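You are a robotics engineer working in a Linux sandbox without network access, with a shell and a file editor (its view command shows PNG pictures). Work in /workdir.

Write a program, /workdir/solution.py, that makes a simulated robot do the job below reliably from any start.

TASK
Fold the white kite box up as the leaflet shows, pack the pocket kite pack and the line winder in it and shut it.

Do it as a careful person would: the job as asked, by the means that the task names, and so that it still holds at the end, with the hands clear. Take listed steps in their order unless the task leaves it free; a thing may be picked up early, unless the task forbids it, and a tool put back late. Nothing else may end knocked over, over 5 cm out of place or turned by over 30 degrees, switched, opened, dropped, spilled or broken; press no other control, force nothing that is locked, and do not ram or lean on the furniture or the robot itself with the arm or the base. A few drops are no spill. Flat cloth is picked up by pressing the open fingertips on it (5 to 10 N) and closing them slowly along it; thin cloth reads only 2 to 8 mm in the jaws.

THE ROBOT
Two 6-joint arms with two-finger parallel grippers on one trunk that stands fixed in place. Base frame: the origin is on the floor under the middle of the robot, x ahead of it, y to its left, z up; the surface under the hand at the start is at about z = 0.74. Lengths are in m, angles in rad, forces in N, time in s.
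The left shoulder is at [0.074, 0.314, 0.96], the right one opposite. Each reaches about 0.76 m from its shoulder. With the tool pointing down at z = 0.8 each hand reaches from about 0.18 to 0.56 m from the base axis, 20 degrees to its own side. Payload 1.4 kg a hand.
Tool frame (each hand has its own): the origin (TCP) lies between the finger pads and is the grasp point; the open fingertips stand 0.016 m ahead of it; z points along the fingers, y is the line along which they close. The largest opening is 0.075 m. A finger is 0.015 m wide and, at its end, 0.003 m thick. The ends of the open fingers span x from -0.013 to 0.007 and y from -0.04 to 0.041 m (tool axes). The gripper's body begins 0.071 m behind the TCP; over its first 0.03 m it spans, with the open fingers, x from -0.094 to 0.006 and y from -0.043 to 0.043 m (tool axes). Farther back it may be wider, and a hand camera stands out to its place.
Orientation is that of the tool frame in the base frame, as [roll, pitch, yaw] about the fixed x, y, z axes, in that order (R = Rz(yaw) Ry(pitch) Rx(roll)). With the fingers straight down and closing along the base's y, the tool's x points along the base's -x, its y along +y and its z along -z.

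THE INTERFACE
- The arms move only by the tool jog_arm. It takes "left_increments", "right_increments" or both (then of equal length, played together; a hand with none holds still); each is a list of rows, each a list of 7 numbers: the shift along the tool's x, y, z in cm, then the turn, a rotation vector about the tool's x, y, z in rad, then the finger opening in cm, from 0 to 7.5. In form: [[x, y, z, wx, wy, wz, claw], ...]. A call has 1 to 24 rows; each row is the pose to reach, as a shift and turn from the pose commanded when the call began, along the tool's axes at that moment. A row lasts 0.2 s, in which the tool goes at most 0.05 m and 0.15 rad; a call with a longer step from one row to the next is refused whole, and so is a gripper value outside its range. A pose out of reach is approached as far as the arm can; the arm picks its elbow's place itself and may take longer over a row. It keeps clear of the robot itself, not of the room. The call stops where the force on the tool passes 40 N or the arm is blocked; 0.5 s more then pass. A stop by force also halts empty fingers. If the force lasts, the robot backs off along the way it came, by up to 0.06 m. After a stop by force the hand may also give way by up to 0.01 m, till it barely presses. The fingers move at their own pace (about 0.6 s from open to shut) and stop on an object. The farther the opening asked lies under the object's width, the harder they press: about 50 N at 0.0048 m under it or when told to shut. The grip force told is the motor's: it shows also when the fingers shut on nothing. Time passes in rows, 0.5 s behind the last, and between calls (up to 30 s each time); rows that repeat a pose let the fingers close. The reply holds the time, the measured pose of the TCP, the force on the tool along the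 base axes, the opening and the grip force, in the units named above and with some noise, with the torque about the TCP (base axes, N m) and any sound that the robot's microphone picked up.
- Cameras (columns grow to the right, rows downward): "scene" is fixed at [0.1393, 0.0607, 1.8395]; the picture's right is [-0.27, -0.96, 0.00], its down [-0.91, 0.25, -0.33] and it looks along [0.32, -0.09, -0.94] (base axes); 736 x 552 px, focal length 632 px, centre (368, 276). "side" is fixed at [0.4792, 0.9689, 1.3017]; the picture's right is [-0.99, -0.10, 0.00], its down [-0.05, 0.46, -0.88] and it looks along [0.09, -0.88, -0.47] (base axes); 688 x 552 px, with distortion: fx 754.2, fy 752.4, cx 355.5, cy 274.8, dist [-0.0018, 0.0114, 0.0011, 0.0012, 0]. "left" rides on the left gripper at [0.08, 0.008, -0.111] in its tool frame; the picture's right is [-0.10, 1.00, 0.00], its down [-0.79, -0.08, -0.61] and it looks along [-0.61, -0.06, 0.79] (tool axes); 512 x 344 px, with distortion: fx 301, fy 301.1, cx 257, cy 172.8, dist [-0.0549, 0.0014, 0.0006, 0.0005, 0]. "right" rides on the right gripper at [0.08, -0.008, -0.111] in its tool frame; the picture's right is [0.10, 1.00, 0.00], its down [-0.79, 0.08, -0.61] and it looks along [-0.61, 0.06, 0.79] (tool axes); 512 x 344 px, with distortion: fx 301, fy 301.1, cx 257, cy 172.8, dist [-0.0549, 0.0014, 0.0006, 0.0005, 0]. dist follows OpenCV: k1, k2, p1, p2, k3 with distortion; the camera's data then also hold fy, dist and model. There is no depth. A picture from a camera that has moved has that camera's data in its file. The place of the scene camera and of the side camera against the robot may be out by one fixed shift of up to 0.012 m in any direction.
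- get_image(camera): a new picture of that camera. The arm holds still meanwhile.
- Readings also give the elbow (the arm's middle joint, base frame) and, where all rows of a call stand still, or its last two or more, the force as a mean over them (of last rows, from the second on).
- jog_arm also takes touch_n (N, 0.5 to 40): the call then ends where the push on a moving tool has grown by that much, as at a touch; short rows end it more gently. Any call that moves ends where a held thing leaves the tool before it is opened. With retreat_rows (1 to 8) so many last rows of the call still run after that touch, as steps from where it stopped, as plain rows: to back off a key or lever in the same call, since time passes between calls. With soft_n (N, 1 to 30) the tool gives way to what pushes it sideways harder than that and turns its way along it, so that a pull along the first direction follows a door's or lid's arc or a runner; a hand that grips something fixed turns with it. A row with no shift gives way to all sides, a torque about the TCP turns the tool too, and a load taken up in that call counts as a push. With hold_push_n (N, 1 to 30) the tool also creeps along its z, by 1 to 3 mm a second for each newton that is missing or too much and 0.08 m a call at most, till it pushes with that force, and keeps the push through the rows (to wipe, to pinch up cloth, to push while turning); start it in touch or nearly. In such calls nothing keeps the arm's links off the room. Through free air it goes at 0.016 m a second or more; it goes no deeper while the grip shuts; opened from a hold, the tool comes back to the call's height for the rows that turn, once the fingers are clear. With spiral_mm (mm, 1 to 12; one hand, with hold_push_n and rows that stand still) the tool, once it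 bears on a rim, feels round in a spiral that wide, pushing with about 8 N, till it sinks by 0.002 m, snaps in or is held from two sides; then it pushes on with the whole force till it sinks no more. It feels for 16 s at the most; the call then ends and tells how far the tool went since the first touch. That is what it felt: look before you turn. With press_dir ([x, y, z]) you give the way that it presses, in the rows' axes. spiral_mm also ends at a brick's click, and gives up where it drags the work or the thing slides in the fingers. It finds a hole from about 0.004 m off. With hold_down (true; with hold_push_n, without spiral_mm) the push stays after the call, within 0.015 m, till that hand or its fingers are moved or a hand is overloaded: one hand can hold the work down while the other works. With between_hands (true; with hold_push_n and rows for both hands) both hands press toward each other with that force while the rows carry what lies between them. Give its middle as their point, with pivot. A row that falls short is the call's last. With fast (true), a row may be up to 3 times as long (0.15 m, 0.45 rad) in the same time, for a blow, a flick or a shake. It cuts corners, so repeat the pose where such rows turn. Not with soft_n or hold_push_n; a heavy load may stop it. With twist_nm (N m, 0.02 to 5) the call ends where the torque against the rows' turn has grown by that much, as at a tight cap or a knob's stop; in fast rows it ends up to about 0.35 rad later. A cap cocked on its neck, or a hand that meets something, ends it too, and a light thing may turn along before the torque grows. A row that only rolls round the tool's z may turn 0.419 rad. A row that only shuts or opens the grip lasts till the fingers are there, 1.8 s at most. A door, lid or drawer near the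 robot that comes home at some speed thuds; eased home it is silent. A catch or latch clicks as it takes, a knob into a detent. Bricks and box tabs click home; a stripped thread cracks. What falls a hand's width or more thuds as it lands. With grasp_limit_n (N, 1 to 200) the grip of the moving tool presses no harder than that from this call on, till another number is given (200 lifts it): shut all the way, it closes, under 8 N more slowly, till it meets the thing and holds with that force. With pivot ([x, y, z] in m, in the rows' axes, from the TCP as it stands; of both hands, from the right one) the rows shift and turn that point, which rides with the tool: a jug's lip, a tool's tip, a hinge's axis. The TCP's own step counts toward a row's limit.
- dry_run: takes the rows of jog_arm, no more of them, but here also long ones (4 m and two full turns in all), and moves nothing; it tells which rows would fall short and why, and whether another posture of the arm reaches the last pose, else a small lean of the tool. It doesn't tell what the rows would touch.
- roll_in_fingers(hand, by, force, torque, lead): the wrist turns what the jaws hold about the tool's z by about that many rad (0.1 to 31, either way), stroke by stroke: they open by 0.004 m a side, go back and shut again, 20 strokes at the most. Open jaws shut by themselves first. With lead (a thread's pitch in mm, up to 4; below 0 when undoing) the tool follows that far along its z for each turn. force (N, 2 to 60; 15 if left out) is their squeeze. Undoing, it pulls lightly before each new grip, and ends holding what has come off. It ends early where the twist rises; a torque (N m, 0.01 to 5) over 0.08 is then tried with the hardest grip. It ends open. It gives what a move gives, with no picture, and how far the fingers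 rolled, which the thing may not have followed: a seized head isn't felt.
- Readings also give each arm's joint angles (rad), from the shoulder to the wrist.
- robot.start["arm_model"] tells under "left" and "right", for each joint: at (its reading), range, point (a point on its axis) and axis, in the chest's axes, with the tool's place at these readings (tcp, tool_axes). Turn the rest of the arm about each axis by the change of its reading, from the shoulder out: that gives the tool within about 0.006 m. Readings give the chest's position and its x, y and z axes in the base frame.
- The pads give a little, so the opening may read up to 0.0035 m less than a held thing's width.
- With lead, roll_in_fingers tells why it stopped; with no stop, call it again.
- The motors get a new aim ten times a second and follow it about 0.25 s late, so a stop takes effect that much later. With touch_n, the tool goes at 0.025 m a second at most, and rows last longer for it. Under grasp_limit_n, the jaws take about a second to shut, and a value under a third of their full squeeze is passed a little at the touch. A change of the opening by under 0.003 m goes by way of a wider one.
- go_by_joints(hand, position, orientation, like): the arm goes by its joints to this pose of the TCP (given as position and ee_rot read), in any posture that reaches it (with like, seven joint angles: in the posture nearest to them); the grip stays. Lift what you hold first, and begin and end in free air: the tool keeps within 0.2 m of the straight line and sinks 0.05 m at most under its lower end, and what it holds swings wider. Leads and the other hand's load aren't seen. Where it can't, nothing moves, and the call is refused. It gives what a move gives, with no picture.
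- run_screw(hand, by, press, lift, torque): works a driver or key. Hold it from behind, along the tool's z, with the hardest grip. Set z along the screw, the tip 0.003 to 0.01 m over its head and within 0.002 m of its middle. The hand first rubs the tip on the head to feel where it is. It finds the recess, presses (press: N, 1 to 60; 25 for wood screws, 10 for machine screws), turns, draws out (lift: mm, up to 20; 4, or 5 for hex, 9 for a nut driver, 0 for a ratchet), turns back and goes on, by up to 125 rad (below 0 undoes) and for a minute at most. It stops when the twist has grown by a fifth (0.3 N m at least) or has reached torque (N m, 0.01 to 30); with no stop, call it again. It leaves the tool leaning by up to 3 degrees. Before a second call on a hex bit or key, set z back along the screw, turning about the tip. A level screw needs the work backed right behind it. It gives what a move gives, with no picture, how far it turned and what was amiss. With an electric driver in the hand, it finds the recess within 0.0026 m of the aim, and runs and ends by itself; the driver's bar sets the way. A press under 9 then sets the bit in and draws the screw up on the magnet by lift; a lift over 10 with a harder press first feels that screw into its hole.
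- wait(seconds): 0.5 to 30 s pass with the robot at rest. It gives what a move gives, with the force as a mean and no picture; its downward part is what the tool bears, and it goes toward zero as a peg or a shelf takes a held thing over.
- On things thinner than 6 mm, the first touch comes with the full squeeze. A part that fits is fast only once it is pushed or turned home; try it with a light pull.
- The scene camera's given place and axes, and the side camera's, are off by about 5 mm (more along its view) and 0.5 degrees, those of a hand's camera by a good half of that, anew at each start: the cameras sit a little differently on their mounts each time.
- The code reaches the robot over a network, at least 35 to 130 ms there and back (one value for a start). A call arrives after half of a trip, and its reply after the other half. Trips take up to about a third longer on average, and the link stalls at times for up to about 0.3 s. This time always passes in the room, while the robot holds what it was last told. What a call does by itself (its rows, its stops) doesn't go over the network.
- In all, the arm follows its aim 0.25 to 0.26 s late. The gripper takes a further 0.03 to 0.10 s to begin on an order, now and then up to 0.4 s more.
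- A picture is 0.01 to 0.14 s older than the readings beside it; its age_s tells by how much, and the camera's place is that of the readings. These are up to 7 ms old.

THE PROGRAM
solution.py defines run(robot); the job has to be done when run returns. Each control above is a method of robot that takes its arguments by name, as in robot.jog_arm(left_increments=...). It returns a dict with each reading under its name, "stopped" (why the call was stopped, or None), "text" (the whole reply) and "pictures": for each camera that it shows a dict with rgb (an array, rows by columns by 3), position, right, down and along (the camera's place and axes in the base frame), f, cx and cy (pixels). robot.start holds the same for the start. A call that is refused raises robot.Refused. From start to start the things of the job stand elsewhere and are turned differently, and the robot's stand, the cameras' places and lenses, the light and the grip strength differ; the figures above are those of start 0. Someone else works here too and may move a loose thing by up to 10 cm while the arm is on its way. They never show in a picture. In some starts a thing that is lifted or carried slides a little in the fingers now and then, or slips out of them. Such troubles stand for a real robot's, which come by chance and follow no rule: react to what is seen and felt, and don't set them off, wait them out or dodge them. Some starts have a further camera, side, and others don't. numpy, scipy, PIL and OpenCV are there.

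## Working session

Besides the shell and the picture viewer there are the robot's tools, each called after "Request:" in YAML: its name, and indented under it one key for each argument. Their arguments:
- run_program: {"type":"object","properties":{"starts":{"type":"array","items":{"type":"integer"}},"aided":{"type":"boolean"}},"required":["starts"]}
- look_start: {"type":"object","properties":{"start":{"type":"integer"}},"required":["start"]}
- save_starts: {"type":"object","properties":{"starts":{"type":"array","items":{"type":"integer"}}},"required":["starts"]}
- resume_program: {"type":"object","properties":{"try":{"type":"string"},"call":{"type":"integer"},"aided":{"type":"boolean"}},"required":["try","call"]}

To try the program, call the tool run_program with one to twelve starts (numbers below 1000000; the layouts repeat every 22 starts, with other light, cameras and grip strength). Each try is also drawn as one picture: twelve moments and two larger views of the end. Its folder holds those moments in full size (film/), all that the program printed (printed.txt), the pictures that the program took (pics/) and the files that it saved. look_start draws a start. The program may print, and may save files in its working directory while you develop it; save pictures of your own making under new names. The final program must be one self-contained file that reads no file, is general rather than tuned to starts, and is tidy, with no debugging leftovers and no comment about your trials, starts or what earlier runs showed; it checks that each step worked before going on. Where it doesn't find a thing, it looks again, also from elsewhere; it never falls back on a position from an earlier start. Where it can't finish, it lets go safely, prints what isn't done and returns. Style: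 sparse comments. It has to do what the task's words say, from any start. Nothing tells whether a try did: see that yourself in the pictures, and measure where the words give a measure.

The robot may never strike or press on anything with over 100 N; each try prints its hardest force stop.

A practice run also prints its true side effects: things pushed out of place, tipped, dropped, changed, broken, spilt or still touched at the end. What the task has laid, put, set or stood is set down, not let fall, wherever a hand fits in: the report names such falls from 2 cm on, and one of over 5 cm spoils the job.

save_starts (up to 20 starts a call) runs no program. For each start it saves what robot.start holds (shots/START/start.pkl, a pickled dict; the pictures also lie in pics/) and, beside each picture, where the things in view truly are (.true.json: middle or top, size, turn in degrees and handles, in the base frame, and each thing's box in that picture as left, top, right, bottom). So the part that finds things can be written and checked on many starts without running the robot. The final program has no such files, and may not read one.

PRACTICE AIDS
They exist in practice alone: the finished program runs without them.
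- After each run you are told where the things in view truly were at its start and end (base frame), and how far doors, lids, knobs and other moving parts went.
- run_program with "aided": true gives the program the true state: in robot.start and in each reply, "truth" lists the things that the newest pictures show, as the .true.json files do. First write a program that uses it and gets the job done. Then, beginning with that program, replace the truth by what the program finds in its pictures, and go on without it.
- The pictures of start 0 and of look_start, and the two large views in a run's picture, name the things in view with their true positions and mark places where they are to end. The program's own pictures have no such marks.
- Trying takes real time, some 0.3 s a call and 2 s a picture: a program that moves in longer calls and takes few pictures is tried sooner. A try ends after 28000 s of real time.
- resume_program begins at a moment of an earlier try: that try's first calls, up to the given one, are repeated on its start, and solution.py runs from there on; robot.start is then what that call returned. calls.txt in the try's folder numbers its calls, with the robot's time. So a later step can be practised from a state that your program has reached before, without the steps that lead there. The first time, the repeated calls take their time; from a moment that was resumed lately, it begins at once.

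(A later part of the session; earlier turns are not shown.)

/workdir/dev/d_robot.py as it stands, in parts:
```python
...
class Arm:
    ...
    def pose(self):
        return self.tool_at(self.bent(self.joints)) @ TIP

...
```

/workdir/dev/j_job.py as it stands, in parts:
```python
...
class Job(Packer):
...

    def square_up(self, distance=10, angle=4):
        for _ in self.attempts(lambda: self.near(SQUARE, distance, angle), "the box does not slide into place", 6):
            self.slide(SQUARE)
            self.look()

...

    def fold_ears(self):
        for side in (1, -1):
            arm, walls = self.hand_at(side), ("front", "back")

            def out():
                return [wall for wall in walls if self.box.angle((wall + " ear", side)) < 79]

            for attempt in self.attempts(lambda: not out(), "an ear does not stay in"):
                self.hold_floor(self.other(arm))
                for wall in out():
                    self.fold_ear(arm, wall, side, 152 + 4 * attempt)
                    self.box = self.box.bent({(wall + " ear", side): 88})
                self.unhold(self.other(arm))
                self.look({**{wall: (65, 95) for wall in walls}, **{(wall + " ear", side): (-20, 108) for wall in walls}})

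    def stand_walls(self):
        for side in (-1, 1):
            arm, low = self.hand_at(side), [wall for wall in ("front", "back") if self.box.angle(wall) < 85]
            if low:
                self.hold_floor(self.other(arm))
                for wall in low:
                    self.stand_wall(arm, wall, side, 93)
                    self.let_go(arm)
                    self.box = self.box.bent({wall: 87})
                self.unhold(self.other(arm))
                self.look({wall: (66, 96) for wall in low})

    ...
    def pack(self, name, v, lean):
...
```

```bash
cd /workdir
cp -r dev old/dev_069; for s in 0 1 2 3 4 5 6 7 8 9 10 12; do echo "-- $s $(grep variant runs/069_start$s/log.txt)"; sed -n '/state2/,/state3/p' runs/069_start$s/log.txt | grep -v ' l tip' | sed 's/aim.*F/F/; s/w 0.0//; s/o[+-]=0//g' | cut -c1-130 | awk '/ r tip/{sub(/ +r tip/,""); printf "%s",$0; next}{printf "\n%s",$0}' | grep -v state | head -12; done
```

```text
-- 0 variant 0

145 raise_back [451, 89] 160 e[-9, 1]+0 front=85 back=22 q0.80
153   pushed [452, 92] 160 back=136 be+=-3 be-=-3 [35.9 38.7 19.2] F [ 0.6 -3.1 -9.1] 
156   pushed [454, 97] 159 back=114 lid=3 be+=-1 be-=-1 [36.6 46.9  3.5] F [ -0.   -4.6 -10.2] 
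159   pushed [454, 97] 159  [37.1 46.9  3. ] F [ -0.2  -4.2 -14.3] 
166 raise_back [470, 173] -175 e[-9, 3]-0 back=71 lid=1 q0.71
172 raise_back [470, 173] -175 e[-10, 2]-0  q0.69
FAILED 172 Trouble('a stroke is out of reach') ['raise_back:1602', 'push_back_wall:1167', 'best_flip:1052', 'pick:1048']
    [470, 173] -175 
-- 1 variant 2

157 raise_back [443, 94] 158 e[-2, -3]-0 front=85 back=21 q0.87
165   pushed [444, 96] 158 back=139 be+=-5 be-=-5 [33.2 26.  29.9] F [ -0.3  -4.9 -12.2] 
168   pushed [448, 106] 158 lid=-3 be+=-8 be-=-8 [33.1 19.  24.9] F [ -0.5  -7.2 -13.1] 
171   pushed [448, 106] 158 back=141 lid=-4 be+=-10 be-=-10 [33.  18.3 25. ] F [  0.1  -6.6 -14.6] 
178 raise_back [453, 121] 156 e[-2, -2]-0 back=82 lid=1 be+=-0 q0.84
-- 2 variant 1

141 raise_back [450, 93] 163 e[-11, 3]+0 back=21 q0.90
149   pushed [450, 93] 163 front=85 back=140 be+=-6 be-=-6 [30.7 10.5 40.7] F [ -1.1  -5.1 -13.9] 
152   pushed [450, 93] 163 back=144 lid=-3 be+=-16 be-=-16 [31.   7.6 37.8] F [  0.4  -3.  -14.5] 
155   pushed [450, 93] 163 back=147 lid=-6 be+=-22 be-=-22 [31.3  5.4 35.4] F [  0.6  -2.3 -17.1] 
162 raise_back [450, 94] 163 e[-11, 3]+0 back=87 lid=-1 be+=-14(+2) q0.77
-- 3 variant 2

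164 raise_back [433, 87] 164 e[-4, 1]-0 front=86 back=21 q0.74
172   pushed [434, 89] 164 back=138 be+=-4 be-=-4 [35.4 31.2 27.5] F [ -0.6  -5.3 -12.1] 
175   pushed [435, 97] 164 back=140 lid=-2 be+=-8 be-=-8 [36.8 22.9 25.9] F [ -0.1  -5.3 -12.5] 
178   pushed [435, 97] 164 back=142 lid=-4 be+=-11 be-=-11 [37.1 22.3 25.1] F [  0.1  -5.9 -14.4] 
185 raise_back [441, 119] 163 e[-4, 1]-0 back=83 lid=0 be+=-0 q0.74
-- 4 variant 0

173 raise_back [437, 85] 156 e[-2, 3]-0 back=21 q0.87
181   pushed [437, 86] 155 back=141 be+=-8 be-=-8 [31.7 10.9 41.6] F [  0.4  -2.5 -12.7] 
184   pushed [437, 86] 155 back=145 lid=-5 be+=-19 be-=-19 [31.8  8.4 39. ] F [ -0.   -3.5 -16. ] 
187   pushed [437, 86] 155 back=148 lid=-8 tuck=-2 be+=-27 be-=-27 [32.1  6.4 36.8] F [  0.1  -2.  -18.6] 
194 raise_back [437, 86] 155 e[-2, 3]+1 back=89 lid=-1 be+=-20(+2) q0.79
-- 5 variant 0

197 raise_back [446, 80] 156 e[-5, 4]+0 front=85 back=22 q0.86
205   pushed [447, 82] 156 back=139 be+=-4 be-=-4 [43.3 26.4 30.6] F [ -2.3  -7.7 -15.3] 
208   pushed [447, 82] 156 back=140 be+=-8 be-=-8 [45.  31.7 24.6] F [ -2.2  -7.4 -17.5] 
  NOTE 209 new stopped in row 4 (right hand): the force on the tool passed its limit at 40 N (the readings are from after the
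211   pushed [450, 88] 156 back=115 lid=3 be+=-1 be-=-1 [44.9 48.3  2.7] F [0. 0. 0.] 
218 raise_back [474, 142] 175 e[-5, 4]-0 back=76 lid=1 q0.81
224 raise_back [474, 142] 175 e[-5, 4]-0  q0.79
FAILED 224 Trouble('a stroke is out of reach') ['raise_back:1602', 'push_back_wall:1167', 'best_flip:1052', 'pick:1048']
    [474, 142] 175 
-- 6 variant 1

162 raise_back [431, 94] 165 e[-2, 2]-0 back=21 q0.85
170   pushed [432, 96] 165 back=138 be+=-4 be-=-4 [34.5 33.8 23.7] F [  0.1  -4.2 -10.6] 
173   pushed [432, 96] 165 back=140 be+=-8 be-=-8 [34.7 33.5 21.9] F [  0.6  -5.4 -13.3] 
176   pushed [432, 96] 165 back=142 be+=-11 be-=-11 [35.  32.7 21.3] F [  0.4  -5.3 -17. ] 
183 raise_back [439, 122] 162 e[-2, 2]-0 back=83 be+=-0 q0.79
-- 7 variant 2

194 raise_back [431, 92] 164 e[-2, 1]-0 back=21 fe+=-14(+3) q0.78
202   pushed [432, 94] 164 front=86 back=139 be+=-6 be-=-6 [33.3 30.2 28.6] F [ -0.1  -5.  -12. ] 
205   pushed [432, 94] 164 back=142 be+=-11 be-=-11 [33.6 30.2 26.1] F [  1.1  -5.9 -12.8] 
208   pushed [432, 95] 164 back=144 lid=-3 be+=-16 be-=-16 [33.7 28.9 25.3] F [  1.1  -6.5 -14.8] 
215 raise_back [438, 121] 160 e[-3, 0]+0 back=84 lid=0 be+=-6 q0.77
-- 8 variant 2

151 raise_back [427, 85] 161 e[2, -1]-0 back=22 q0.84
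159   pushed [427, 86] 161 back=141 be+=-8 be-=-8 [32.  11.6 43.3] F [ -0.1  -4.2 -14. ] 
162   pushed [427, 86] 161 back=145 lid=-5 be+=-19 be-=-19 [32.4  8.8 39.5] F [  0.3  -6.  -14.8] 
165   pushed [427, 86] 161 back=148 lid=-7 tuck=-2 be+=-26 be-=-26 [32.5  7.2 37.4] F [  0.5  -6.2 -16.2] 
172 raise_back [427, 86] 161 e[2, -1]-0 back=89 lid=-0 be+=-18 q0.80
-- 9 variant 1

152 raise_back [451, 87] 163 e[-6, 1]+0 back=21 q0.87
160   pushed [451, 90] 163 back=137 be+=-3 be-=-2 [34.9 35.4 22. ] F [ -0.6  -5.9 -11.3] 
163   pushed [451, 90] 163 back=139 be+=-6 be-=-6 [35.1 35.  20.7] F [  0.4  -5.8 -13.4] 
166   pushed [451, 90] 163 back=141 be+=-9 be-=-9 [35.3 34.3 20. ] F [  0.4  -6.  -17.1] 
173 raise_back [459, 117] 163 e[-5, 2]+0 back=82 be+=-0 q0.78
-- 10 variant 1

179 raise_back [432, 86] 166 e[1, 5]-0 front=85 back=22 q0.79
187   pushed [432, 86] 166 back=141 be+=-7 be-=-7 [27.5 12.3 42.1] F [  1.   -3.1 -12.8] 
190   pushed [432, 86] 166 back=145 lid=-4 be+=-18 be-=-18 [27.8  9.4 38.8] F [  1.5  -3.4 -14.6] 
193   pushed [432, 86] 166 back=148 lid=-7 tuck=-2 be+=-25 be-=-25 [27.9  7.4 36.4] F [  1.7  -2.8 -17.1] 
200 raise_back [432, 86] 166 e[1, 6]-1 back=88 lid=-1 be+=-18 q0.77
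-- 12 variant 2

155 raise_back [438, 98] 163 e[-6, 3]-0 front=85 back=22 fe+=-13(+4) q0.80
163   pushed [439, 99] 163 back=140 be+=-6 be-=-6 [30.8 23.4 35.8] F [ -0.3  -5.5 -13.6] 
166   pushed [439, 99] 163 back=144 be+=-15 be-=-15 [30.7 22.1 32.9] F [  0.9  -6.5 -14.3] 
169   pushed [439, 99] 163 back=146 lid=-4 be+=-21 be-=-21 [30.8 20.4 31.4] F [  1.1  -6.4 -15.7] 
176 raise_back [440, 121] 160 e[-7, 3]+0 back=86 lid=1 be+=-11 q0.79
```

```bash
cd /workdir && for s in 1 2 3 4 6 7 8 9 10 12; do echo "-- $s"; sed -n '/state3/,/state6/p' runs/069_start$s/log.txt | grep -v state | cut -c1-170 | sed 's/ q0\./ q./; s/fold_ears/E/; s/stand_walls/S/; s/square_up/Q/' ; done
```

```text
-- 1
191 Q [419, 41] -124 e[-3, -1]-1 front=83 q.83
203 Q [399, 1] -90 e[-2, 0]-0 be-=-0 q.87
221 E [399, 1] -90 e[-2, -1]-0 fe+=89 be+=87 q.82
239 E [399, 1] -90 e[-3, 0]-0 fe-=86(+3) be-=86(+2) q.79
260 S [399, 2] -90 e[-2, -1]-0 fe-=84(+2) q.74
275 S [399, 2] -90 e[-3, -1]-0  q.77
-- 2
175 Q [422, 26] -123 e[-11, 4]+1  q.78
187 Q [409, -3] -90 e[-10, 4]+0 be-=-14 q.84
205 E [409, -3] -90 e[-11, 4]+0 fe+=86 be+=84 q.81
223 E [409, -3] -90 e[-11, 3]+0 fe-=87 be-=86 q.77
244 S [409, -3] -90 e[-10, 4]+0 fe-=83 q.78
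259 S [409, -3] -90 e[-11, 4]+0 fe+=84 q.78
-- 3
198 Q [414, 37] -123 e[-6, 2]+0  q.73
210 Q [403, -1] -90 e[-5, 1]-0 be-=-0 q.84
228 E [403, -1] -90 e[-6, 1]-0 fe+=86(+2) be+=88 q.81
246 E [403, -1] -90 e[-5, 1]-0 fe-=88 be-=86 q.77
267 S [403, -1] -90 e[-5, 2]-0 fe-=83(+2) q.74
282 S [403, -1] -90 e[-6, 1]-0 fe+=83(+2) q.74
-- 4
207 Q [414, 23] -125 e[-3, 5]+1 front=86 q.78
219 Q [402, -3] -90 e[-2, 3]-0 be-=-20 q.84
  NOTE 221 new the left forearm leant on something, up to 5 N
237 E [402, -6] -91 e[-3, 4]+1 fe+=87 be+=87 q.76
255 E [402, -6] -91 e[-3, 3]+1 fe-=86(+2) be-=86(+2) q.74
276 S [402, -6] -91 e[-2, 3]+1 fe-=84(+2) q.75
291 S [402, -6] -91 e[-2, 3]+1 fe+=84(+2) q.73
-- 6
196 Q [415, 37] -123 e[-3, 3]+1 front=85 q.84
208 Q [399, -1] -90 e[-2, 2]+0 be-=-0 q.90
226 E [399, -1] -90 e[-2, 2]+0 fe+=87 be+=86 q.83
244 E [399, -2] -90 e[-2, 2]+0 fe-=87(+2) be-=86 q.80
265 S [399, -1] -90 e[-2, 1]+0 fe-=85(+2) q.81
280 S [399, -1] -90 e[-2, 1]+0 fe+=86(+2) q.81
-- 7
228 Q [413, 37] -123 e[-4, 1]-0  q.83
240 Q [404, 0] -90 e[-4, 0]-0 be-=-6 q.83
258 E [404, 0] -90 e[-4, 0]-0 fe+=88 be+=88 q.80
276 E [404, 0] -90 e[-4, 0]-0 fe-=88(+2) be-=86 q.73
297 S [404, 0] -90 e[-4, 0]-0 fe-=83(+2) q.74
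312 S [404, 0] -90 e[-4, 0]-0 fe+=85(+2) q.75
-- 8
185 Q [404, 29] -123 e[2, 0]+0 front=85 q.78
197 Q [396, 0] -90 e[3, 0]-0 be-=-18 q.78
  NOTE 199 new the left forearm leant on something, up to 5 N
215 E [396, -2] -90 e[2, 0]-0 fe+=88(+2) be+=87 q.82
233 E [396, -2] -90 e[2, 0]-0 fe-=87(+2) be-=85(+2) q.78
254 S [396, -2] -90 e[2, 0]-0 fe-=85(+2) q.74
269 S [396, -2] -90 e[3, 0]-0 fe+=83(+3) q.71
-- 9
186 Q [421, 35] -122 e[-6, 2]-0 front=84 q.82
198 Q [402, 0] -90 e[-6, 1]+0 be-=-0 q.89
216 E [402, -1] -90 e[-6, 2]+0 fe+=87 be+=86 q.83
234 E [402, -1] -90 e[-6, 2]-0 fe-=88 be-=86 q.79
255 S [402, -1] -90 e[-6, 3]+0 fe-=84(+2) q.73
270 S [402, -1] -90 e[-6, 2]+0 fe+=84 q.73
-- 10
213 Q [416, 19] -120 e[1, 5]-0 front=82 q.81
225 Q [402, -4] -89 e[0, 5]+0 be-=-18 q.86
243 E [402, -5] -89 e[1, 6]+0 fe+=85 be+=88 q.74
261 E [402, -5] -89 e[1, 5]-0 fe-=87 be-=89 q.72
282 S [402, -5] -89 e[1, 5]+0 fe-=84(+2) q.75
297 S [403, -6] -89 e[1, 6]-0 fe+=83 q.75
-- 12
189 Q [419, 35] -122 e[-7, 4]-0  q.80
201 Q [408, -2] -90 e[-6, 4]+0 be-=-11 q.79
219 E [409, -2] -90 e[-8, 4]+0 fe+=86(+2) be+=82 q.78
237 E [409, -2] -90 e[-8, 3]+0 fe+=86(+3) fe-=86(+3) be-=90 q.77
258 S [409, -1] -90 e[-7, 3]+0 fe+=86(+3) fe-=80(+3) q.74
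273 S [409, -1] -90 e[-7, 3]+0 fe+=75(+7) q.56
```

```bash
cd /workdir && cat > dev/roll.sh <<'E'
#!/bin/bash
# usage: roll.sh RUN START from to
sed -n "/state$3/,/state$4/p" /workdir/runs/$1_start$2/log.txt | sed -E 's/ roll_sid:[0-9]+//; s/ q0\./ q./; s/\. /,/g; s/\.\]/]/g; s/ +/ /g; s/, /,/g; s/\[ /[/g; s/ \]/]/g; s/the commanded pose.*//; s/\(the readings.*//' | cut -c1-${5:-150}
E
chmod +x dev/roll.sh; dev/roll.sh 069 7 6 8; dev/roll.sh 069 8 6 9
```

```text
== state6 at call 312: stand the long walls up (cpu 28)
329 fold_side [403,-3] -90 e[-4,1]-0 fe+=88(+2) i+=15 q.69
334 [403,-3] -90 back=82 | r w0.0 [206,-4,3] e[1.5 1.8 -0.1] F[-0,-0,0]
336 [403,-3] -90 o+=18 t+=12 i+=33 | r w0.0 [176,-4,55] e[1.9 1.6 -1,] F[-2,0,0]
338 [403,-3] -90 o+=39 t+=10 i+=30 | r w63.6 [177,-5,54] e[2.9 0.8 -2.8] F[-1,0,-0]
340 [403,-3] -90 fe+=92 be+=91 o+=90 t+=60 | r w64.0 [100,-7,51] e[-1.1 -0.8 0.5] F[-2,2,-4]
347 [402,-2] -89 back=87 fe+=89 o+=89 t+=98 i+=35 be-=89 | r w60.2 [101,-5,36] e[1,0.9 -0.9] F[2,0,-3]
349 [402,-4] -89 be+=89 i+=36 | r w52.2 [90,-5,29] e[1.6 1.3 -1.6] F[-0,0,-1]
351 [402,-5] -88 i+=46 | r w33.6 [84,-3,30] e[3.1 2.5 1.4] F[-1,-0,-0]
353 [402,-4] -89 i+=58 | r w27.4 [85,-3,25] e[3,2.8 1.7] F[-1,0,-1]
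355 [402,-4] -89 i+=55 | r w30.6 [83,-3,26] e[-6.6 3.4 2.3] F[0,-0,-0]
357 [403,-2] -89 t+=71 i+=109 | r w8.6 [91,-3,26] e[0.7 3.2 2.7] F[-0,0,-0]
 NOTE 359 new heard: click,click
359 [403,-3] -89 t+=83 i+=97 | r w10.8 [92,-8,10] e[1.7 -2.4 -0.4] F[-0,0,-1]
361 [402,-2] -89 | r w25.6 [96,-8,10] e[6.2 -2.2 -0.7] F[-0,0,-0]
363 [403,-3] -89 | r w25.8 [93,-6,89] e[2.6 -0,-1.4] F[0,-0,1]
371 fold_side [402,-3] -89 e[-3,1]-0 be-=86 q.66
== state7 at call 371: fold the right side wall (cpu 31)
388 fold_side [402,0] -89 e[-4,0]-1 be+=90(+3) t+=83(-3) fe-=88 i-=14(+2) q.64
393 [402,0] -89 i-=17 | l w0.0 [-205,-7,3] e[-0.9 -1,-0.8] F[0,-0,0]
395 [402,0] -89 o-=18 t-=10 i-=34 | l w0.0 [-176,-6,55] e[-2,0.4 -1.4] F[1,-0,1]
397 [402,0] -89 o-=37 | l w64.0 [-177,-6,53] e[-2.8 0.4 -3.3] F[1,-0,0]
399 [402,0] -89 fe-=90 be-=90 o-=90 t-=54 i-=35 | l w64.0 [-103,-6,51] e[-1.7 -0.2 0.6] F[3,2,-6]
401 [402,0] -89 o-=88 t-=97 | l w60.4 [-101,-5,35] e[-1.1 1,-1.5] F[-2,-0,-2]
403 [402,0] -89 | l w52.4 [-90,-4,30] e[-1.6 2,-1.2] F[0,1,-2]
405 [402,0] -89 i-=42 | l w33.6 [-81,-3,32] e[0.2 2.8 4,] F[1,1,-2]
407 [402,0] -89 i-=55 | l w27.6 [-82,-2,28] e[-0.6 4,4.1] F[1,1,-2]
409 [402,0] -89 i-=52 | l w30.8 [-81,-2,28] e[8.6 4.5 4.7] F[0,0,-1]
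411 [402,0] -89 o-=90 t-=84 i-=80 | l w18.8 [-85,-1,28] e[4.5 4.6 4.4] F[0,0,-1]
413 [402,0] -89 t-=71 i-=101 | l w13.6 [-87,-1,29] e[2.5 5,18.1] F[2,3,-10]
415 [402,0] -89 t-=76 i-=95 | l w16.8 [-88,-1,24] e[2.4 5.2 0.4] F[-1,-1,2]
417 [402,0] -89 t-=69 i-=111 | l w8.4 [-90,-1,24] e[-0.5 4.8 0.9] F[-0,-1,1]
419 [402,0] -89 i-=108 | l w11.4 [-89,-2,21] e[1.2 4.1 10.9] F[2,3,-7]
421 [402,0] -89 o-=88 t-=71 i-=86 | l w51.4 [-90,-4,12] e[-0.1 2.1 2,] F[0,0,-1]
423 [402,1] -89 fe-=87 o-=52 t-=56 i-=61 | l w51.4 [-90,-7,89] e[0.2 -0.7 -1.8] F[-0,0,1]
430 fold_side [402,1] -89 e[-4,-1]-0 be+=90(+3) t+=83(-7) be-=86 o-=52(-52) t-=56(-56) i-=61(-43) q.48
 TRACKFAIL o- t- i-
435 top [402,1] -89 be-=87 o-=54 t-=44 i-=76
 l tip [-85.8 -11.1 65.1] aim [-88,-10,64] F [-0.3 -0.2 -22.3] w 0.0
441 top [402,1] -89 o-=52 t-=46 i-=74
 l tip [-86.8 -29.9 65.2] aim [-88,-30,64] F [-0.1 0.1 -22.6] w 0.0
 NOTE 445 new the left forearm leant on something,up to 13 N
447 top [404,1] -90 lid=-2 fe-=106 be-=105 o-=56 t-=50 i-=70
 l tip [-76.2 9.8 65.3] aim [-88,2,64] F [-0.1 0.3 -22.4] w 0.0
 NOTE 448 new the left forearm leant on something,up to 12 N
FAILED 448 Trouble('a side wall does not click home') ['<lambda>:1711','fold_side:1663']
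 [404,1] -90 fe-=88 be-=86 o-=52 i-=62
== state6 at call 269: stand the long walls up (cpu 26)
286 fold_side [396,-5] -90 e[2,0]-0 fe+=88(+2) i+=14 fe-=85(+3) q.70
291 [396,-5] -90 front=86 back=83 | r w0.0 [206,-6,3] e[1.4 -0.3 -0.9] F[-1,0,0]
293 [396,-5] -90 o+=19 t+=12 i+=32 | r w0.0 [176,-5,56] e[2.1 1.2 -0.5] F[-1,-1,1]
295 [396,-5] -90 o+=40 t+=10 i+=29 | r w64.1 [178,-5,54] e[3.4 1.3 -2,] F[-1,0,-0]
297 [396,-5] -90 fe+=92 be+=91 o+=90 t+=60 | r w64.3 [102,-9,50] e[1.1 -2.6 -0.3] F[-2,2,-5]
304 [395,-4] -89 back=88 fe+=90 t+=99 i+=33 be-=89 | r w60.6 [100,-7,36] e[0.6 -0.7 -0.2] F[2,0,-4]
306 [395,-6] -89 be+=90 fe-=84 | r w51.8 [90,-5,31] e[1.4 1.3 0.2] F[-1,1,-3]
308 [395,-7] -88 i+=41 be-=88 | r w34.1 [83,-3,32] e[2.1 2.8 3.8] F[-1,-0,-1]
310 [395,-6] -88 i+=54 | r w27.8 [83,-2,28] e[1.5 3.8 4.1] F[-1,1,-2]
312 [395,-6] -88 i+=52 | r w31.0 [83,-1,28] e[-7.2 4.6 4.6] F[-0,0,-1]
314 [396,-5] -88 t+=86 i+=77 | r w19.9 [85,-2,28] e[-5.3 4.4 4.4] F[-0,0,-1]
 NOTE 316 new heard: click,click stopped in row 11 (right hand): the held thing left the tool; 
317 [396,-3] -88 t+=81 i+=98 | r w11.4 [88,-8,10] e[-1.7 -1.8 -0.5] F[-0,0,-0]
319 [396,-3] -88 | r w26.3 [88,-8,10] e[-2.1 -2.2 -0.6] F[-0,-0,-0]
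321 [396,-3] -88 | r w26.3 [89,-9,90] e[-0.8 -2.8 -0.6] F[-0,1,-0]
329 fold_side [396,-3] -88 e[1,0]-0 fe+=90(-4) be+=90(-5) o+=90(-5) be-=85 q.66
== state7 at call 329: fold the right side wall (cpu 28)
 NOTE 333 new stopped in row 2 (left hand): the force on the tool passed its limit at 40 N 
346 fold_side [395,2] -88 e[1,0]-1 fe+=90(-5) be+=90(-8) o+=90(-5) t+=81(-4) i+=98(-3) fe-=88 i-=14 q.65
 TRACKFAIL be+
351 [395,3] -88 | l w0.0 [-214,-9,0] e[-9.4 -2.7 -3,] F[5,1,-0]
353 [395,3] -88 o-=15 t-=11 i-=32 | l w0.0 [-180,-11,50] e[-5.4 -5,-6.3] F[3,-0,3]
355 [395,3] -88 o-=32 | l w63.6 [-182,-11,49] e[-7.7 -4.7 -7.5] F[2,0,1]
357 [395,3] -88 fe-=90 be-=90 o-=90 t-=66 i-=26 | l w63.8 [-102,-14,46] e[-0.9 -8.3 -3.7] F[2,2,-4]
359 [395,3] -88 t-=99 i-=38 | l w60.2 [-103,-11,32] e[-2.6 -5.3 -4.4] F[-1,1,-3]
 NOTE 361 new stopped in row 1 (right hand): the force on the tool passed its limit at 40 N 
361 [396,3] -88 o-=88 t-=94 i-=29 | l w52.4 [-97,-10,37] e[0,0,0] F[0,0,0]
363 [402,7] -89 t-=98 i-=44 | l w33.7 [-86,1,29] e[-4.6 7.3 0.8] F[1,-1,0]
365 [401,5] -89 i-=57 | l w27.5 [-86,1,23] e[-4.2 6.6 -0.2] F[1,-1,0]
367 [399,11] -89 | l w30.6 [-91,-1,22] e[-0.8 4.9 -1.9] F[0,-1,0]
369 [403,3] -88 o-=90 t-=70 i-=110 | l w8.5 [-92,0,22] e[-1.7 6.3 -1.5] F[0,-1,0]
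371 [400,11] -89 | l w11.6 [-99,-11,6] e[-9.5 -4.7 -4.1] F[-0,-1,-0]
373 [401,12] -89 i-=108 | l w14.3 [-99,-9,16] e[-9.4 -2.7 -7.1] F[-1,-2,6]
375 [402,8] -89 t-=68 i-=112 | l w8.6 [-98,-7,19] e[-8.1 -1.1 -4.8] F[-1,-2,4]
377 [402,10] -89 t-=78 i-=101 | l w10.6 [-99,-8,7] e[-9.1 -2,-3.9] F[-0,-1,-0]
379 [407,2] -89 | l w52.1 [-107,-5,9] e[-17.3 1,-1.9] F[1,-1,-0]
381 [407,1] -89 | l w52.3 [-101,-5,83] e[-10.7 0.9 -7.8] F[-1,-3,7]
388 fold_side [407,1] -89 e[3,2]-0 fe+=90(-6) o+=90(-8) t+=81(-4) i+=98(-3) be-=90(-7) o-=90(-4) i-=100(-5) q.62
 TRACKFAIL be- o+
 NOTE 391 new heard: click,click
393 top [407,2] -89 lid=-2 t-=91 i-=89
 l tip [-94,-12.1 61.3] aim [-88,-10,64] F [-1.3 -2.2 -19.1] w 0.0
== state8 at call 394: fold the left side wall (cpu 31)
398 find pack [364,376] -66 ([362,378,749],114.0,0)
404 take True 45.1 ([362,378,749],114.0,0)
 slid 1 score 0.72
417 pack [412,3] -90 e[3,2]-0 fe+=90(-5) o+=90(-5) t+=84(-10) i+=95 o-=90(-3) t-=90(-15) i-=90(+5) q.61
 TRACKFAIL t- t+
 in box ([-19,24,12],2,0) ([498,-16,8],71,0)
== state9 at call 417: pack the kite pack (cpu 32)
```

```bash
cd /workdir && for s in 1 2 3 4; do echo "--- $s"; dev/roll.sh 069 $s 6 8 118 | sed -E 's/\[[0-9]+,-?[0-9]+\] (-[0-9]+)/\1/' | grep -vE 'w0\.0|state| tip ' | awk '!/ w6[34]\.[0-9] \[-?17/' ; done
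```

```text
--- 1
292 fold_side -90 e[-2,0]+0 i+=15(+3) fe-=84(+3) q.74
303 -90 fe+=101 be+=94 o+=91 t+=58 i+=30 | r w64.3 [102,-7,50] e[0.9 -1.2 -0.5] F[-3,1,-4]
310 -89 back=89 fe+=90 be+=90 t+=98 i+=33 be-=89 | r w60.5 [101,-5,37] e[0.8 1.2 0.6] F[2,-0,-3]
312 -89 | r w51.9 [89,-4,33] e[0.7 1.9 1.8] F[-1,2,-4]
314 -89 i+=39 | r w34.2 [80,-2,34] e[-1.3 4.3 5.1] F[-1,0,-1]
316 -89 i+=53 | r w27.7 [80,-1,29] e[-1.4 4.6 5.7] F[-1,1,-3]
318 -89 i+=51 | r w30.8 [79,-1,29] e[-10.6 5.2 5.1] F[0,0,-1]
320 -89 t+=70 i+=110 | r w8.5 [85,-0,29] e[-4.4 5.5 5.3] F[-0,0,-1]
322 -87 be-=87 | r w10.9 [90,-9,12] e[0.3 -2.7 1.7] F[-1,1,-2]
324 -87 | r w13.9 [92,-8,22] e[1.9 -2,-1.5] F[-1,1,-0]
326 -88 t+=76 i+=105 | r w8.7 [91,-8,22] e[1.5 -2.5 -1.6] F[-1,1,-0]
 NOTE 328 new heard: click,click
328 -87 t+=81 i+=99 | r w10.4 [92,-9,10] e[1.7 -3.4 -0.5] F[-0,0,-0]
330 -87 | r w26.4 [91,-9,10] e[1.2 -2.7 -0.9] F[-0,0,-0]
332 -87 | r w26.4 [93,-6,89] e[2.6 0.2 -1.5] F[0,-0,1]
340 fold_side -87 e[-3,-1]-0 fe+=90(-9) be+=90(-9) q.71
 TRACKFAIL be+ fe+
357 fold_side -87 e[-3,-1]-1 fe+=90(-9) fe-=86 i-=15 q.68
 TRACKFAIL fe+
368 -87 fe-=90 be-=90 o-=90 t-=52 | l w64.3 [-104,-8,50] e[-3,-1.6 0.2] F[4,3,-6]
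370 -87 o-=88 t-=98 | l w60.7 [-102,-5,36] e[-1.9 1.3 -0.5] F[-1,-0,-3]
372 -87 | l w51.9 [-89,-3,32] e[-0.1 3,0.9] F[1,1,-3]
374 -87 i-=40 | l w34.2 [-80,-2,33] e[1.5 4.2 4.4] F[2,1,-2]
376 -87 i-=53 | l w27.9 [-81,-1,29] e[0.1 4.5 5.8] F[2,2,-4]
378 -87 i-=50 | l w30.9 [-80,-1,29] e[10.2 5.3 5.6] F[0,0,-2]
380 -87 o-=90 t-=86 i-=77 | l w18.5 [-84,-1,29] e[5.6 4.9 5.5] F[0,1,-2]
382 -87 t-=83 i-=81 | l w17.9 [-84,-0,29] e[5.7 5.6 19,] F[2,4,-11]
384 -87 t-=89 i-=74 | l w21.1 [-85,-1,27] e[4.6 5.4 3.9] F[-0,-0,0]
386 -87 t-=69 i-=111 | l w8.5 [-89,-1,28] e[0.6 4.8 4.8] F[-0,-0,0]
 NOTE 388 new heard: click,click
388 -87 t-=81 i-=99 | l w10.0 [-89,-6,10] e[0.6 0.1 -0.2] F[-0,-0,0]
390 -87 | l w26.0 [-90,-7,10] e[-0.6 -1,-0.8] F[0,0,0]
392 -87 | l w26.0 [-93,-7,89] e[-3.6 -0.9 -1.4] F[1,1,-0]
399 fold_side -87 e[-2,0]-1 fe+=90(+3) o+=90(-4) fe-=90(-5) be-=90(-6) q.60
--- 2
 NOTE 263 new stopped in row 2 (right hand): the force on the tool passed its limit at 40 N 
276 fold_side -90 e[-11,3]+0 fe+=86 i+=14 q.77
285 -90 o+=32 t+=13 i+=35 | r w64.1 [181,-11,49] e[6.2 -4.6 -7.6] F[-2,-0,1]
287 -90 fe+=94 be+=92 o+=91 t+=65 i+=28 | r w64.3 [100,-13,46] e[-0.7 -7.1 -3.6] F[-1,1,-2]
294 -90 tilt 5 fe+=89 be+=89 o+=88 t+=85 i+=54 be-=90 | r w60.8 [97,-14,35] e[-2.9 -7.8 -1.7] F[1,2,-3]
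296 -89 tilt 5 i+=58 fe-=81 | r w52.0 [89,-10,28] e[0.4 -3.9 -3.2] F[0,0,-1]
298 -89 tilt 5 t+=83 i+=64 | r w33.8 [79,-9,29] e[-2.5 -2.5 0.4] F[-0,1,-0]
300 -89 tilt 5 t+=82 i+=77 | r w27.7 [81,-7,21] e[-0.8 -0.7 -2.6] F[-0,0,-0]
302 -89 tilt 5 | r w31.0 [83,-6,21] e[-6.8 -0.3 -2.7] F[-0,1,-0]
304 -89 tilt 5 o+=90 t+=69 i+=111 | r w8.6 [89,-6,20] e[-1.3 -0.1 -3.4] F[0,-0,0]
306 -89 tilt 5 i+=108 | r w11.3 [87,-9,13] e[-2.5 -2.5 2.6] F[-1,1,-3]
308 -89 tilt 5 | r w14.4 [91,-12,15] e[0.7 -6.2 -8.1] F[0,-0,3]
310 -89 tilt 5 i+=110 | r w8.5 [91,-12,16] e[1.1 -5.9 -7.7] F[-0,0,3]
312 -89 tilt 5 | r w9.0 [90,-12,10] e[0.5 -5.6 -0.6] F[-0,1,-2]
314 -88 tilt 5 be-=88 | r w51.5 [108,-13,11] e[17.8 -6.8 0.8] F[-2,2,-4]
316 -88 tilt 4 i+=109 | r w51.8 [97,-11,81] e[7,-4.7 -9.3] F[0,-1,4]
324 fold_side -88 e[-10,4]+0 fe+=86 be+=84 o+=51(+40) t+=47(+37) i+=65(+32) fe-=80 be-=86 q.58
 TRACKFAIL i+ t+ o+
329 top -88 be+=95 o+=55 t+=40 i+=79
335 top -88 back=84 be+=92 o+=53 t+=42 i+=77
 NOTE 338 new the right forearm leant on something,up to 5 N
 NOTE 339 new the right forearm leant on something,up to 6 N
341 top -88 be+=99 o+=58
 NOTE 342 new the right forearm leant on something,up to 6 N
FAILED 342 Trouble('a side wall does not click home') ['<lambda>:1710','fold_side:1663']
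 -89 be+=84 o+=51 t+=45 i+=65
--- 3
299 fold_side -90 e[-6,1]+0 fe+=86(+2) t+=-2 i+=14 q.71
310 -90 fe+=92 be+=91 o+=90 t+=54 i+=35 | r w64.2 [103,-8,49] e[2.2 -2,-0.7] F[-3,2,-5]
317 -90 back=88 fe+=89 be+=89 o+=88 t+=98 be-=90 | r w60.5 [102,-8,35] e[1.8 -1.7 -1.3] F[1,2,-4]
319 -89 | r w51.7 [91,-6,30] e[2.1 0.4 -0.9] F[-1,2,-3]
321 -89 i+=44 | r w33.9 [84,-5,30] e[3,0.9 1.8] F[-2,1,-1]
323 -90 i+=56 | r w27.7 [83,-5,26] e[0.9 1.2 2.9] F[-2,2,-3]
325 -89 i+=53 | r w31.0 [82,-4,27] e[-7.6 2,3.8] F[-0,1,-2]
327 -90 back=87 o+=90 t+=69 i+=111 | r w8.6 [88,-4,27] e[-1.7 2,3.9] F[-0,1,-1]
329 -88 i+=109 | r w11.4 [92,-11,9] e[1.9 -4.9 -1.7] F[-0,0,-0]
331 -88 | r w14.5 [91,-8,23] e[1.3 -2.4 -0.4] F[-0,0,-0]
333 -88 i+=111 | r w8.6 [92,-9,24] e[2,-2.7 0.2] F[-0,0,-0]
335 -88 t+=78 i+=101 be-=88 | r w10.6 [92,-11,9] e[2,-4.5 -1.8] F[-0,0,-0]
337 -88 | r w51.7 [91,-8,9] e[1.2 -2.4 -1.3] F[-0,0,-0]
339 -88 | r w51.7 [93,-7,90] e[3.2 -1.4 -0.8] F[-1,1,-0]
347 fold_side -88 e[-5,2]+0 fe+=90(-7) be+=90(-5) o+=90(-7) t+=79(+3) i+=101(-4) be-=86(+2) q.65
 TRACKFAIL fe+ o+
 NOTE 350 new heard: click,click
352 top -88 t+=90 i+=90
 NOTE 365 new left hand out of reach,approached as far as the arm can: row 1 (row 1: the arm would meet the other arm;
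370 fold_side -88 e[-5,1]+0 fe+=90(-5) be+=90(-9) o+=90(-7) t+=89(-10) i+=90(+6) fe-=88 t-=-2 i-=14 q.66
 TRACKFAIL be+ t+ o+
 NOTE 375 new stopped in row 7 (left hand): the force on the tool passed its limit at 40 N 
379 -88 o-=25 t-=12 i-=37 | l w64.5 [-180,-7,46] e[-5.6 -0.8 -10,] F[0,-1,2]
381 -87 fe-=90 be-=90 o-=90 t-=3 i-=20 | l w64.7 [-100,-7,47] e[0.9 -0.9 -2.7] F[1,-0,-0]
383 -88 fe-=88 be-=87 o-=71 t-=1 | l w59.4 [-114,-10,20] e[-13.6 -4.5 -16.8] F[-1,-0,0]
385 -87 o-=68 | l w52.1 [-114,-11,17] e[-25.3 -5.1 -14.3] F[7,4,-6]
387 -87 fe-=90 be-=90 o-=90 t-=2 | l w33.9 [-93,-10,17] e[-11.6 -4,-11.7] F[3,3,-2]
389 -87 t-=5 | l w27.5 [-98,-8,16] e[-16.4 -1.5 -7.6] F[3,1,-1]
391 -87 t-=8 i-=22 | l w30.1 [-105,-7,21] e[-15,-0.5 -2.8] F[3,2,-1]
395 -87 | l w10.8 [-102,-14,4] e[-12.3 -8.3 -6.5] F[1,0,-1]
397 -87 i-=19 | l w13.6 [-103,-13,8] e[-12.8 -7.3 -15.2] F[-0,-1,8]
401 -87 i-=21 | l w9.9 [-103,-14,4] e[-12.9 -8,-6.4] F[1,0,-1]
403 -86 | l w51.7 [-122,-15,7] e[-32.3 -9.3 -3.5] F[3,2,-4]
405 -86 fe-=88 be-=88 o-=83 i-=22 | l w52.4 [-99,-6,81] e[-9.4 -0.2 -9.7] F[0,1,4]
412 fold_side -81 e[-4,1]-1 fe+=90(-5) be+=89(-5) o+=90(-5) i+=90(+6) o-=51(+42) t-=1(+82) i-=20(+77) q.54
 TRACKFAIL t- i- o-
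417 top -81 tilt 2 front=91 be-=86 o-=47
423 top -81 tilt 2 
429 top -78 back=84 lid=-2
FAILED 430 Trouble('a side wall does not click home') ['<lambda>:1711','fold_side:1663']
 -78 
--- 4
308 fold_side -92 e[-2,4]+1 fe+=87 i+=2 fe-=84(+3) q.74
325 fold_side -91 e[-2,5]-0 i+=15 q.75
336 -91 fe+=92 be+=91 o+=90 t+=47 i+=34 | r w64.1 [103,-7,51] e[2.2 -1.2 1.4] F[-4,3,-7]
343 -91 back=88 fe+=90 t+=99 i+=31 be-=90 | r w60.4 [101,-5,37] e[1.3 0.7 0.8] F[1,1,-5]
345 -91 be+=90 | r w52.6 [91,-2,32] e[3,3.6 1.2] F[-1,1,-3]
347 -91 i+=38 | r w33.7 [81,-2,34] e[-0.2 3.8 5.8] F[-2,2,-2]
349 -91 i+=53 | r w27.5 [81,-1,29] e[-0.9 4.9 5.3] F[-1,1,-3]
351 -91 i+=51 | r w30.6 [79,-0,29] e[-10.5 5.6 5.6] F[0,0,-2]
353 -91 t+=91 i+=72 | r w19.6 [84,-1,29] e[-6.4 5.4 5.4] F[-0,1,-2]
355 -91 t+=88 i+=76 | r w19.0 [83,0,30] e[-7.1 6.3 19.3] F[-2,4,-12]
357 -91 o+=89 t+=91 i+=72 | r w22.1 [84,-1,24] e[-5.8 4.7 0.3] F[1,-1,2]
359 -92 t+=70 i+=110 | r w8.5 [89,-2,25] e[-1.2 3.8 2,] F[0,-0,0]
 NOTE 361 new heard: click,click
361 -88 t+=81 i+=100 be-=87 | r w10.4 [93,-8,9] e[3.1 -1.7 -1,] F[-0,0,-0]
363 -88 | r w26.5 [93,-7,8] e[2.7 -1.4 -2.2] F[0,0,0]
365 -87 | r w26.5 [93,-7,89] e[2.8 -0.9 -1.4] F[-0,1,-0]
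373 fold_side -87 e[-2,3]-0 be+=90(-6) t+=81(+3) q.71
390 fold_side -87 e[-2,3]-0 be+=90(-6) fe-=86 i-=12 q.70
401 -87 fe-=90 be-=90 o-=90 t-=53 i-=34 | l w63.5 [-103,-7,51] e[-2.5 -1,0.5] F[4,2,-6]
403 -87 t-=98 i-=31 | l w60.0 [-103,-5,37] e[-2.7 1.1 0.7] F[0,2,-6]
405 -87 | l w52.0 [-91,-4,33] e[-2.5 2.5 1.9] F[2,2,-4]
407 -87 o-=89 i-=41 | l w33.5 [-82,-2,34] e[-0.6 4,5.5] F[2,1,-3]
409 -87 i-=52 | l w28.2 [-83,-2,31] e[-1,4.4 7.7] F[2,2,-5]
411 -87 i-=54 | l w31.2 [-83,-1,28] e[6.8 5,5,] F[0,0,-1]
413 -87 o-=90 t-=87 i-=76 | l w19.2 [-86,-1,28] e[4,5,4.9] F[0,0,-1]
415 -87 t-=85 i-=79 | l w18.7 [-86,-1,29] e[4.4 5.4 19,] F[2,3,-10]
417 -87 o-=89 t-=88 i-=75 | l w21.9 [-86,0,26] e[3.8 6.2 2.3] F[-0,-1,1]
419 -87 back=86 t-=68 i-=112 | l w8.5 [-91,-0,27] e[-1.5 5.7 3.6] F[0,-0,0]
421 -87 o-=90 i-=107 | l w11.7 [-90,-2,26] e[0,4.3 15.7] F[2,3,-9]
423 -87 o-=88 t-=71 i-=84 | l w51.8 [-90,-3,14] e[0.2 2.6 3.7] F[1,1,-2]
425 -87 fe-=86 be-=86 o-=52 t-=56 i-=61 | l w51.7 [-91,-6,88] e[-0.7 0.1 -2.4] F[-0,-1,1]
432 fold_side -87 e[-3,3]-0 fe+=90(-3) be+=90(-8) i+=98(-3) o-=52(+38) t-=56(+27) i-=61(+36) q.55
 TRACKFAIL be+ t- i- o-
437 top -87 fe-=89 be-=88 o-=54 t-=45 i-=75
443 top -87 o-=52
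 NOTE 447 new the left forearm leant on something,up to 12 N
449 top -88 fe-=106 be-=106 o-=57 t-=49 i-=70
 NOTE 450 new the left forearm leant on something,up to 11 N
FAILED 450 Trouble('a side wall does not click home') ['<lambda>:1711','fold_side:1663']
 -88 fe-=86 be-=86 o-=52 t-=51 i-=61
```

```bash
cd /workdir && dev/roll.sh 069 1 8 13 170 | tail -n +2 | sed -E 's/ aim \[[^]]*\]//'; echo; dev/roll.sh 069 8 9 13 170 | tail -n +2;  for s in 10 12; do echo "--- $s"; dev/roll.sh 069 $s 6 8 118 | sed -E 's/\[[0-9]+,-?[0-9]+\] (-[0-9]+)/\1/' | grep -vE 'w0\.0|state| tip ' | head -14; done; grep -h "passed its limit" runs/069_start*/log.txt | cut -c1-60; grep -h -m2 "force" runs/069_start8/calls.txt runs/069_start8/printed.txt | cut -c1-600
```

```text
400 find pack [452,378] -144 ([442,379,749],33.0,0)
407 take True 45.1 ([442,379,749],33.0,0)
 slid -4 score 0.74
420 pack [404,3] -87 e[-2,-1]-1 fe+=90(+4) o+=90(-4) t+=81(-4) i+=98(-3) fe-=90(-6) be-=90(-10) t-=81(+3) q.60
 TRACKFAIL be-
 in box ([-9,27,12],-1,0) ([369,-82,8],-71,0)
== state9 at call 420: pack the kite pack (cpu 32)
424 find nder [338,-368] -159 ([341,-370,748],-158.0,0)
430 take True 37.2 ([341,-370,748],-158.0,0)
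 slid -3 score 0.65
442 pack [406,1] -89 e[-2,-1]+0 lid=-3(+3) fe+=90(+5) be+=90(-11) o+=90(-3) t+=81(-3) i+=98(-3) fe-=90(-8) be-=90(-11) q.58
 TRACKFAIL be- fe- be+
 in box ([-9,32,12],0,0) ([2,-25,11],1,0)
== state10 at call 442: pack the line winder (cpu 34)
463 fold_flaps [406,1] -89 e[-2,0]-0 fe+=90(+4) be+=90(-11) w+=88(-4) o+=90(-5) t+=81(-6) i+=98(-4) fe-=90(-6) be-=90(-11) t-=81(+3) q.57
 TRACKFAIL be- be+
480 fold_flaps [407,-1] -89 e[-2,0]-0 fe+=90(+3) be+=90(-12) w+=96(-7) o+=90(-5) t+=81(-10) i+=98(-4) fe-=90(-5) t-=81(+3) q.60
 TRACKFAIL be+ t+
501 fold_flaps [403,-1] -88 e[-2,-2]-1 lid=-3(+3) fe+=90(+6) w+=96(-8) i+=98(-4) fe-=90(-8) w-=87 t-=81(+3) q.58
 TRACKFAIL fe- w+
511 fold [405,-1] -88 front=83 tuck=20
 l tip [-91.3 -24,63.3] F [0.5 0.5 -13,] w 0.0
514 fold [405,-1] -87 lid=-0 tuck=48
 l tip [-91.3 -24,63.3] F [0.6 0.5 -13,] w 0.0
517 fold [406,-1] -87 back=83 lid=-17 tuck=88
 l tip [-91.3 -23.9 63.2] F [0.6 0.5 -12.9] w 0.0
520 fold [406,-1] -87 lid=-42 tuck=129 w+=86
 l tip [-91.2 -24,63.2] F [0.5 0.5 -12.9] w 0.0
 r tip [31.2 127,136.2] F [-1.3 4.3 -3.6] w 2.0
533 fold_flaps [405,-1] -88 e[-3,-2]-0 tuck=71(+4) fe+=89(+8) w+=86(+6) i+=98(-4) fe-=90(-9) be-=89(-13) o-=90(-3) q.61
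 TRACKFAIL be- fe- fe+
== state11 at call 533: fold the lid's flaps (cpu 41)
FAILED 537 Trouble("a pose is out of the right hand's reach") ['close:1693','lower_lid:1499','push_round:1477','new:1791','travel:828']
 [405,-1] -88 lid=3

418 find nder [398,-491] 162 ([396,-495,748],-19.0,0)
420 take False 73.9 ([396,-495,748],-19.0,0)
424 find nder [398,-491] 162 ([396,-495,748],-19.0,0)
426 take False 73.8 ([396,-495,748],-19.0,0)
430 find nder [398,-491] 162 ([396,-495,748],-19.0,0)
432 take False 74.3 ([396,-495,748],-19.0,0)
436 find nder [398,-491] 162 ([396,-495,748],-19.0,0)
438 take False 73.9 ([396,-495,748],-19.0,0)
FAILED 438 Trouble('the line winder is not in the box') ['<lambda>:1713','new:1791','pack:1672']
 [412,3] -90 
--- 10
314 fold_side -91 e[1,6]-0 fe+=85 i+=8 q.71
 NOTE 318 new stopped in row 2 (right hand): the force on the tool passed its limit at 40 N 
 NOTE 322 new stopped in row 2 (right hand): the force on the tool passed its limit at 40 N 
331 fold_side -92 e[0,6]+0 i+=16 q.75
 NOTE 336 new stopped in row 7 (right hand): the force on the tool passed its limit at 40 N 
340 -92 o+=30 i+=37 | r w63.9 [181,-5,50] e[6.3 1.2 -6.1] F[-1,-0,0]
342 -92 fe+=128 be+=107 o+=93 t+=50 i+=26 | r w64.2 [104,-4,51] e[3.4 2.2 0.6] F[-4,1,-4]
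349 -93 fe+=98 be+=95 o+=91 t+=64 i+=22 | r w60.5 [94,11,51] e[-5.7 16.5 13.9] F[1,-1,-4]
351 -93 fe+=106 be+=100 t+=73 | r w52.1 [81,15,52] e[-7.4 20.9 20.8] F[-2,3,-7]
353 -93 front=84 t+=77 | r w34.1 [61,26,61] e[-20.5 32.4 32.3] F[-2,1,-5]
355 -93 fe+=89 be+=93 o+=88 t+=72 i+=48 | r w28.5 [48,32,57] e[-33.4 38.2 33.9] F[1,-1,-4]
357 -95 back=83 be+=89 t+=82 i+=64 | r w31.3 [61,26,45] e[-29.4 31.7 21.5] F[2,-2,-0]
359 -92 o+=90 t+=70 i+=110 | r w8.7 [76,13,32] e[-13.5 19.1 8.4] F[1,-2,1]
361 -92 i+=108 | r w11.5 [83,6,17] e[-7.2 11.8 6.3] F[1,-1,1]
--- 12
290 fold_side -90 e[-7,4]+0 fe+=86(+2) i+=14 q.75
299 -90 o+=39 t+=10 i+=28 | r w64.1 [180,-5,54] e[5.4 0.9 -1.8] F[-2,0,-0]
301 -90 front=71 back=71 fe+=147 be+=149 o+=104 t+=24 i+=26 | r w64.1 [102,-8,56] e[0.9 -2.1 5.6] F[-7,5,-9]
308 -89 back=69 fe+=136 o+=106 t+=60 i+=22 | r w60.5 [93,-4,51] e[-7,1.6 13.9] F[-2,4,-10]
310 -88 front=64 fe+=138 i+=25 | r w51.8 [76,5,51] e[-12.2 10.9 19.8] F[-2,4,-7]
312 -88 t+=54 i+=35 | r w33.8 [64,20,60] e[-16.7 25.7 31.8] F[-5,4,-9]
314 -88 | r w28.1 [62,26,63] e[-19.1 31.9 39.8] F[-6,7,-14]
316 -88 fe+=140 | r w31.3 [63,26,65] e[-27.3 32.4 41,] F[-3,5,-13]
320 -87 fe+=143 be+=151 t+=70 i+=12 | r w11.2 [58,35,69] e[-31.4 40.6 58.8] F[-5,8,-21]
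322 -87 fe+=140 be+=149 t+=68 | r w14.0 [59,34,69] e[-31.1 40,45.8] F[0,1,-7]
326 -87 fe+=143 be+=151 t+=72 i+=8 | r w10.1 [57,35,69] e[-32.9 41.4 58.8] F[-4,7,-20]
328 -87 be+=149 | r w51.8 [39,35,73] e[-51.1 41.5 62.5] F[-1,8,-18]
330 -91 fe+=87 be+=90 o+=77 t+=56 i+=26 | r w52.2 [89,-3,91] e[-0.8 3.2 0.8] F[-0,0,0]
338 fold_side -91 e[-7,3]-0 o+=61(-61) t+=41(-41) i+=19(-6) q.61
  NOTE 140 new stopped in row 9 (left hand): the force on th
  NOTE 318 new stopped in row 2 (right hand): the force on t
  NOTE 322 new stopped in row 2 (right hand): the force on t
  NOTE 336 new stopped in row 7 (right hand): the force on t
  NOTE 263 new stopped in row 2 (right hand): the force on t
  NOTE 375 new stopped in row 7 (left hand): the force on th
  NOTE 139 new stopped in row 8 (left hand): the force on th
  NOTE 209 new stopped in row 4 (right hand): the force on t
  NOTE 333 new stopped in row 2 (left hand): the force on th
  NOTE 361 new stopped in row 1 (right hand): the force on t
  NOTE 345 new stopped in row 2 (left hand): the force on th
  NOTE 363 new stopped in row 5 (left hand): the force on th
```

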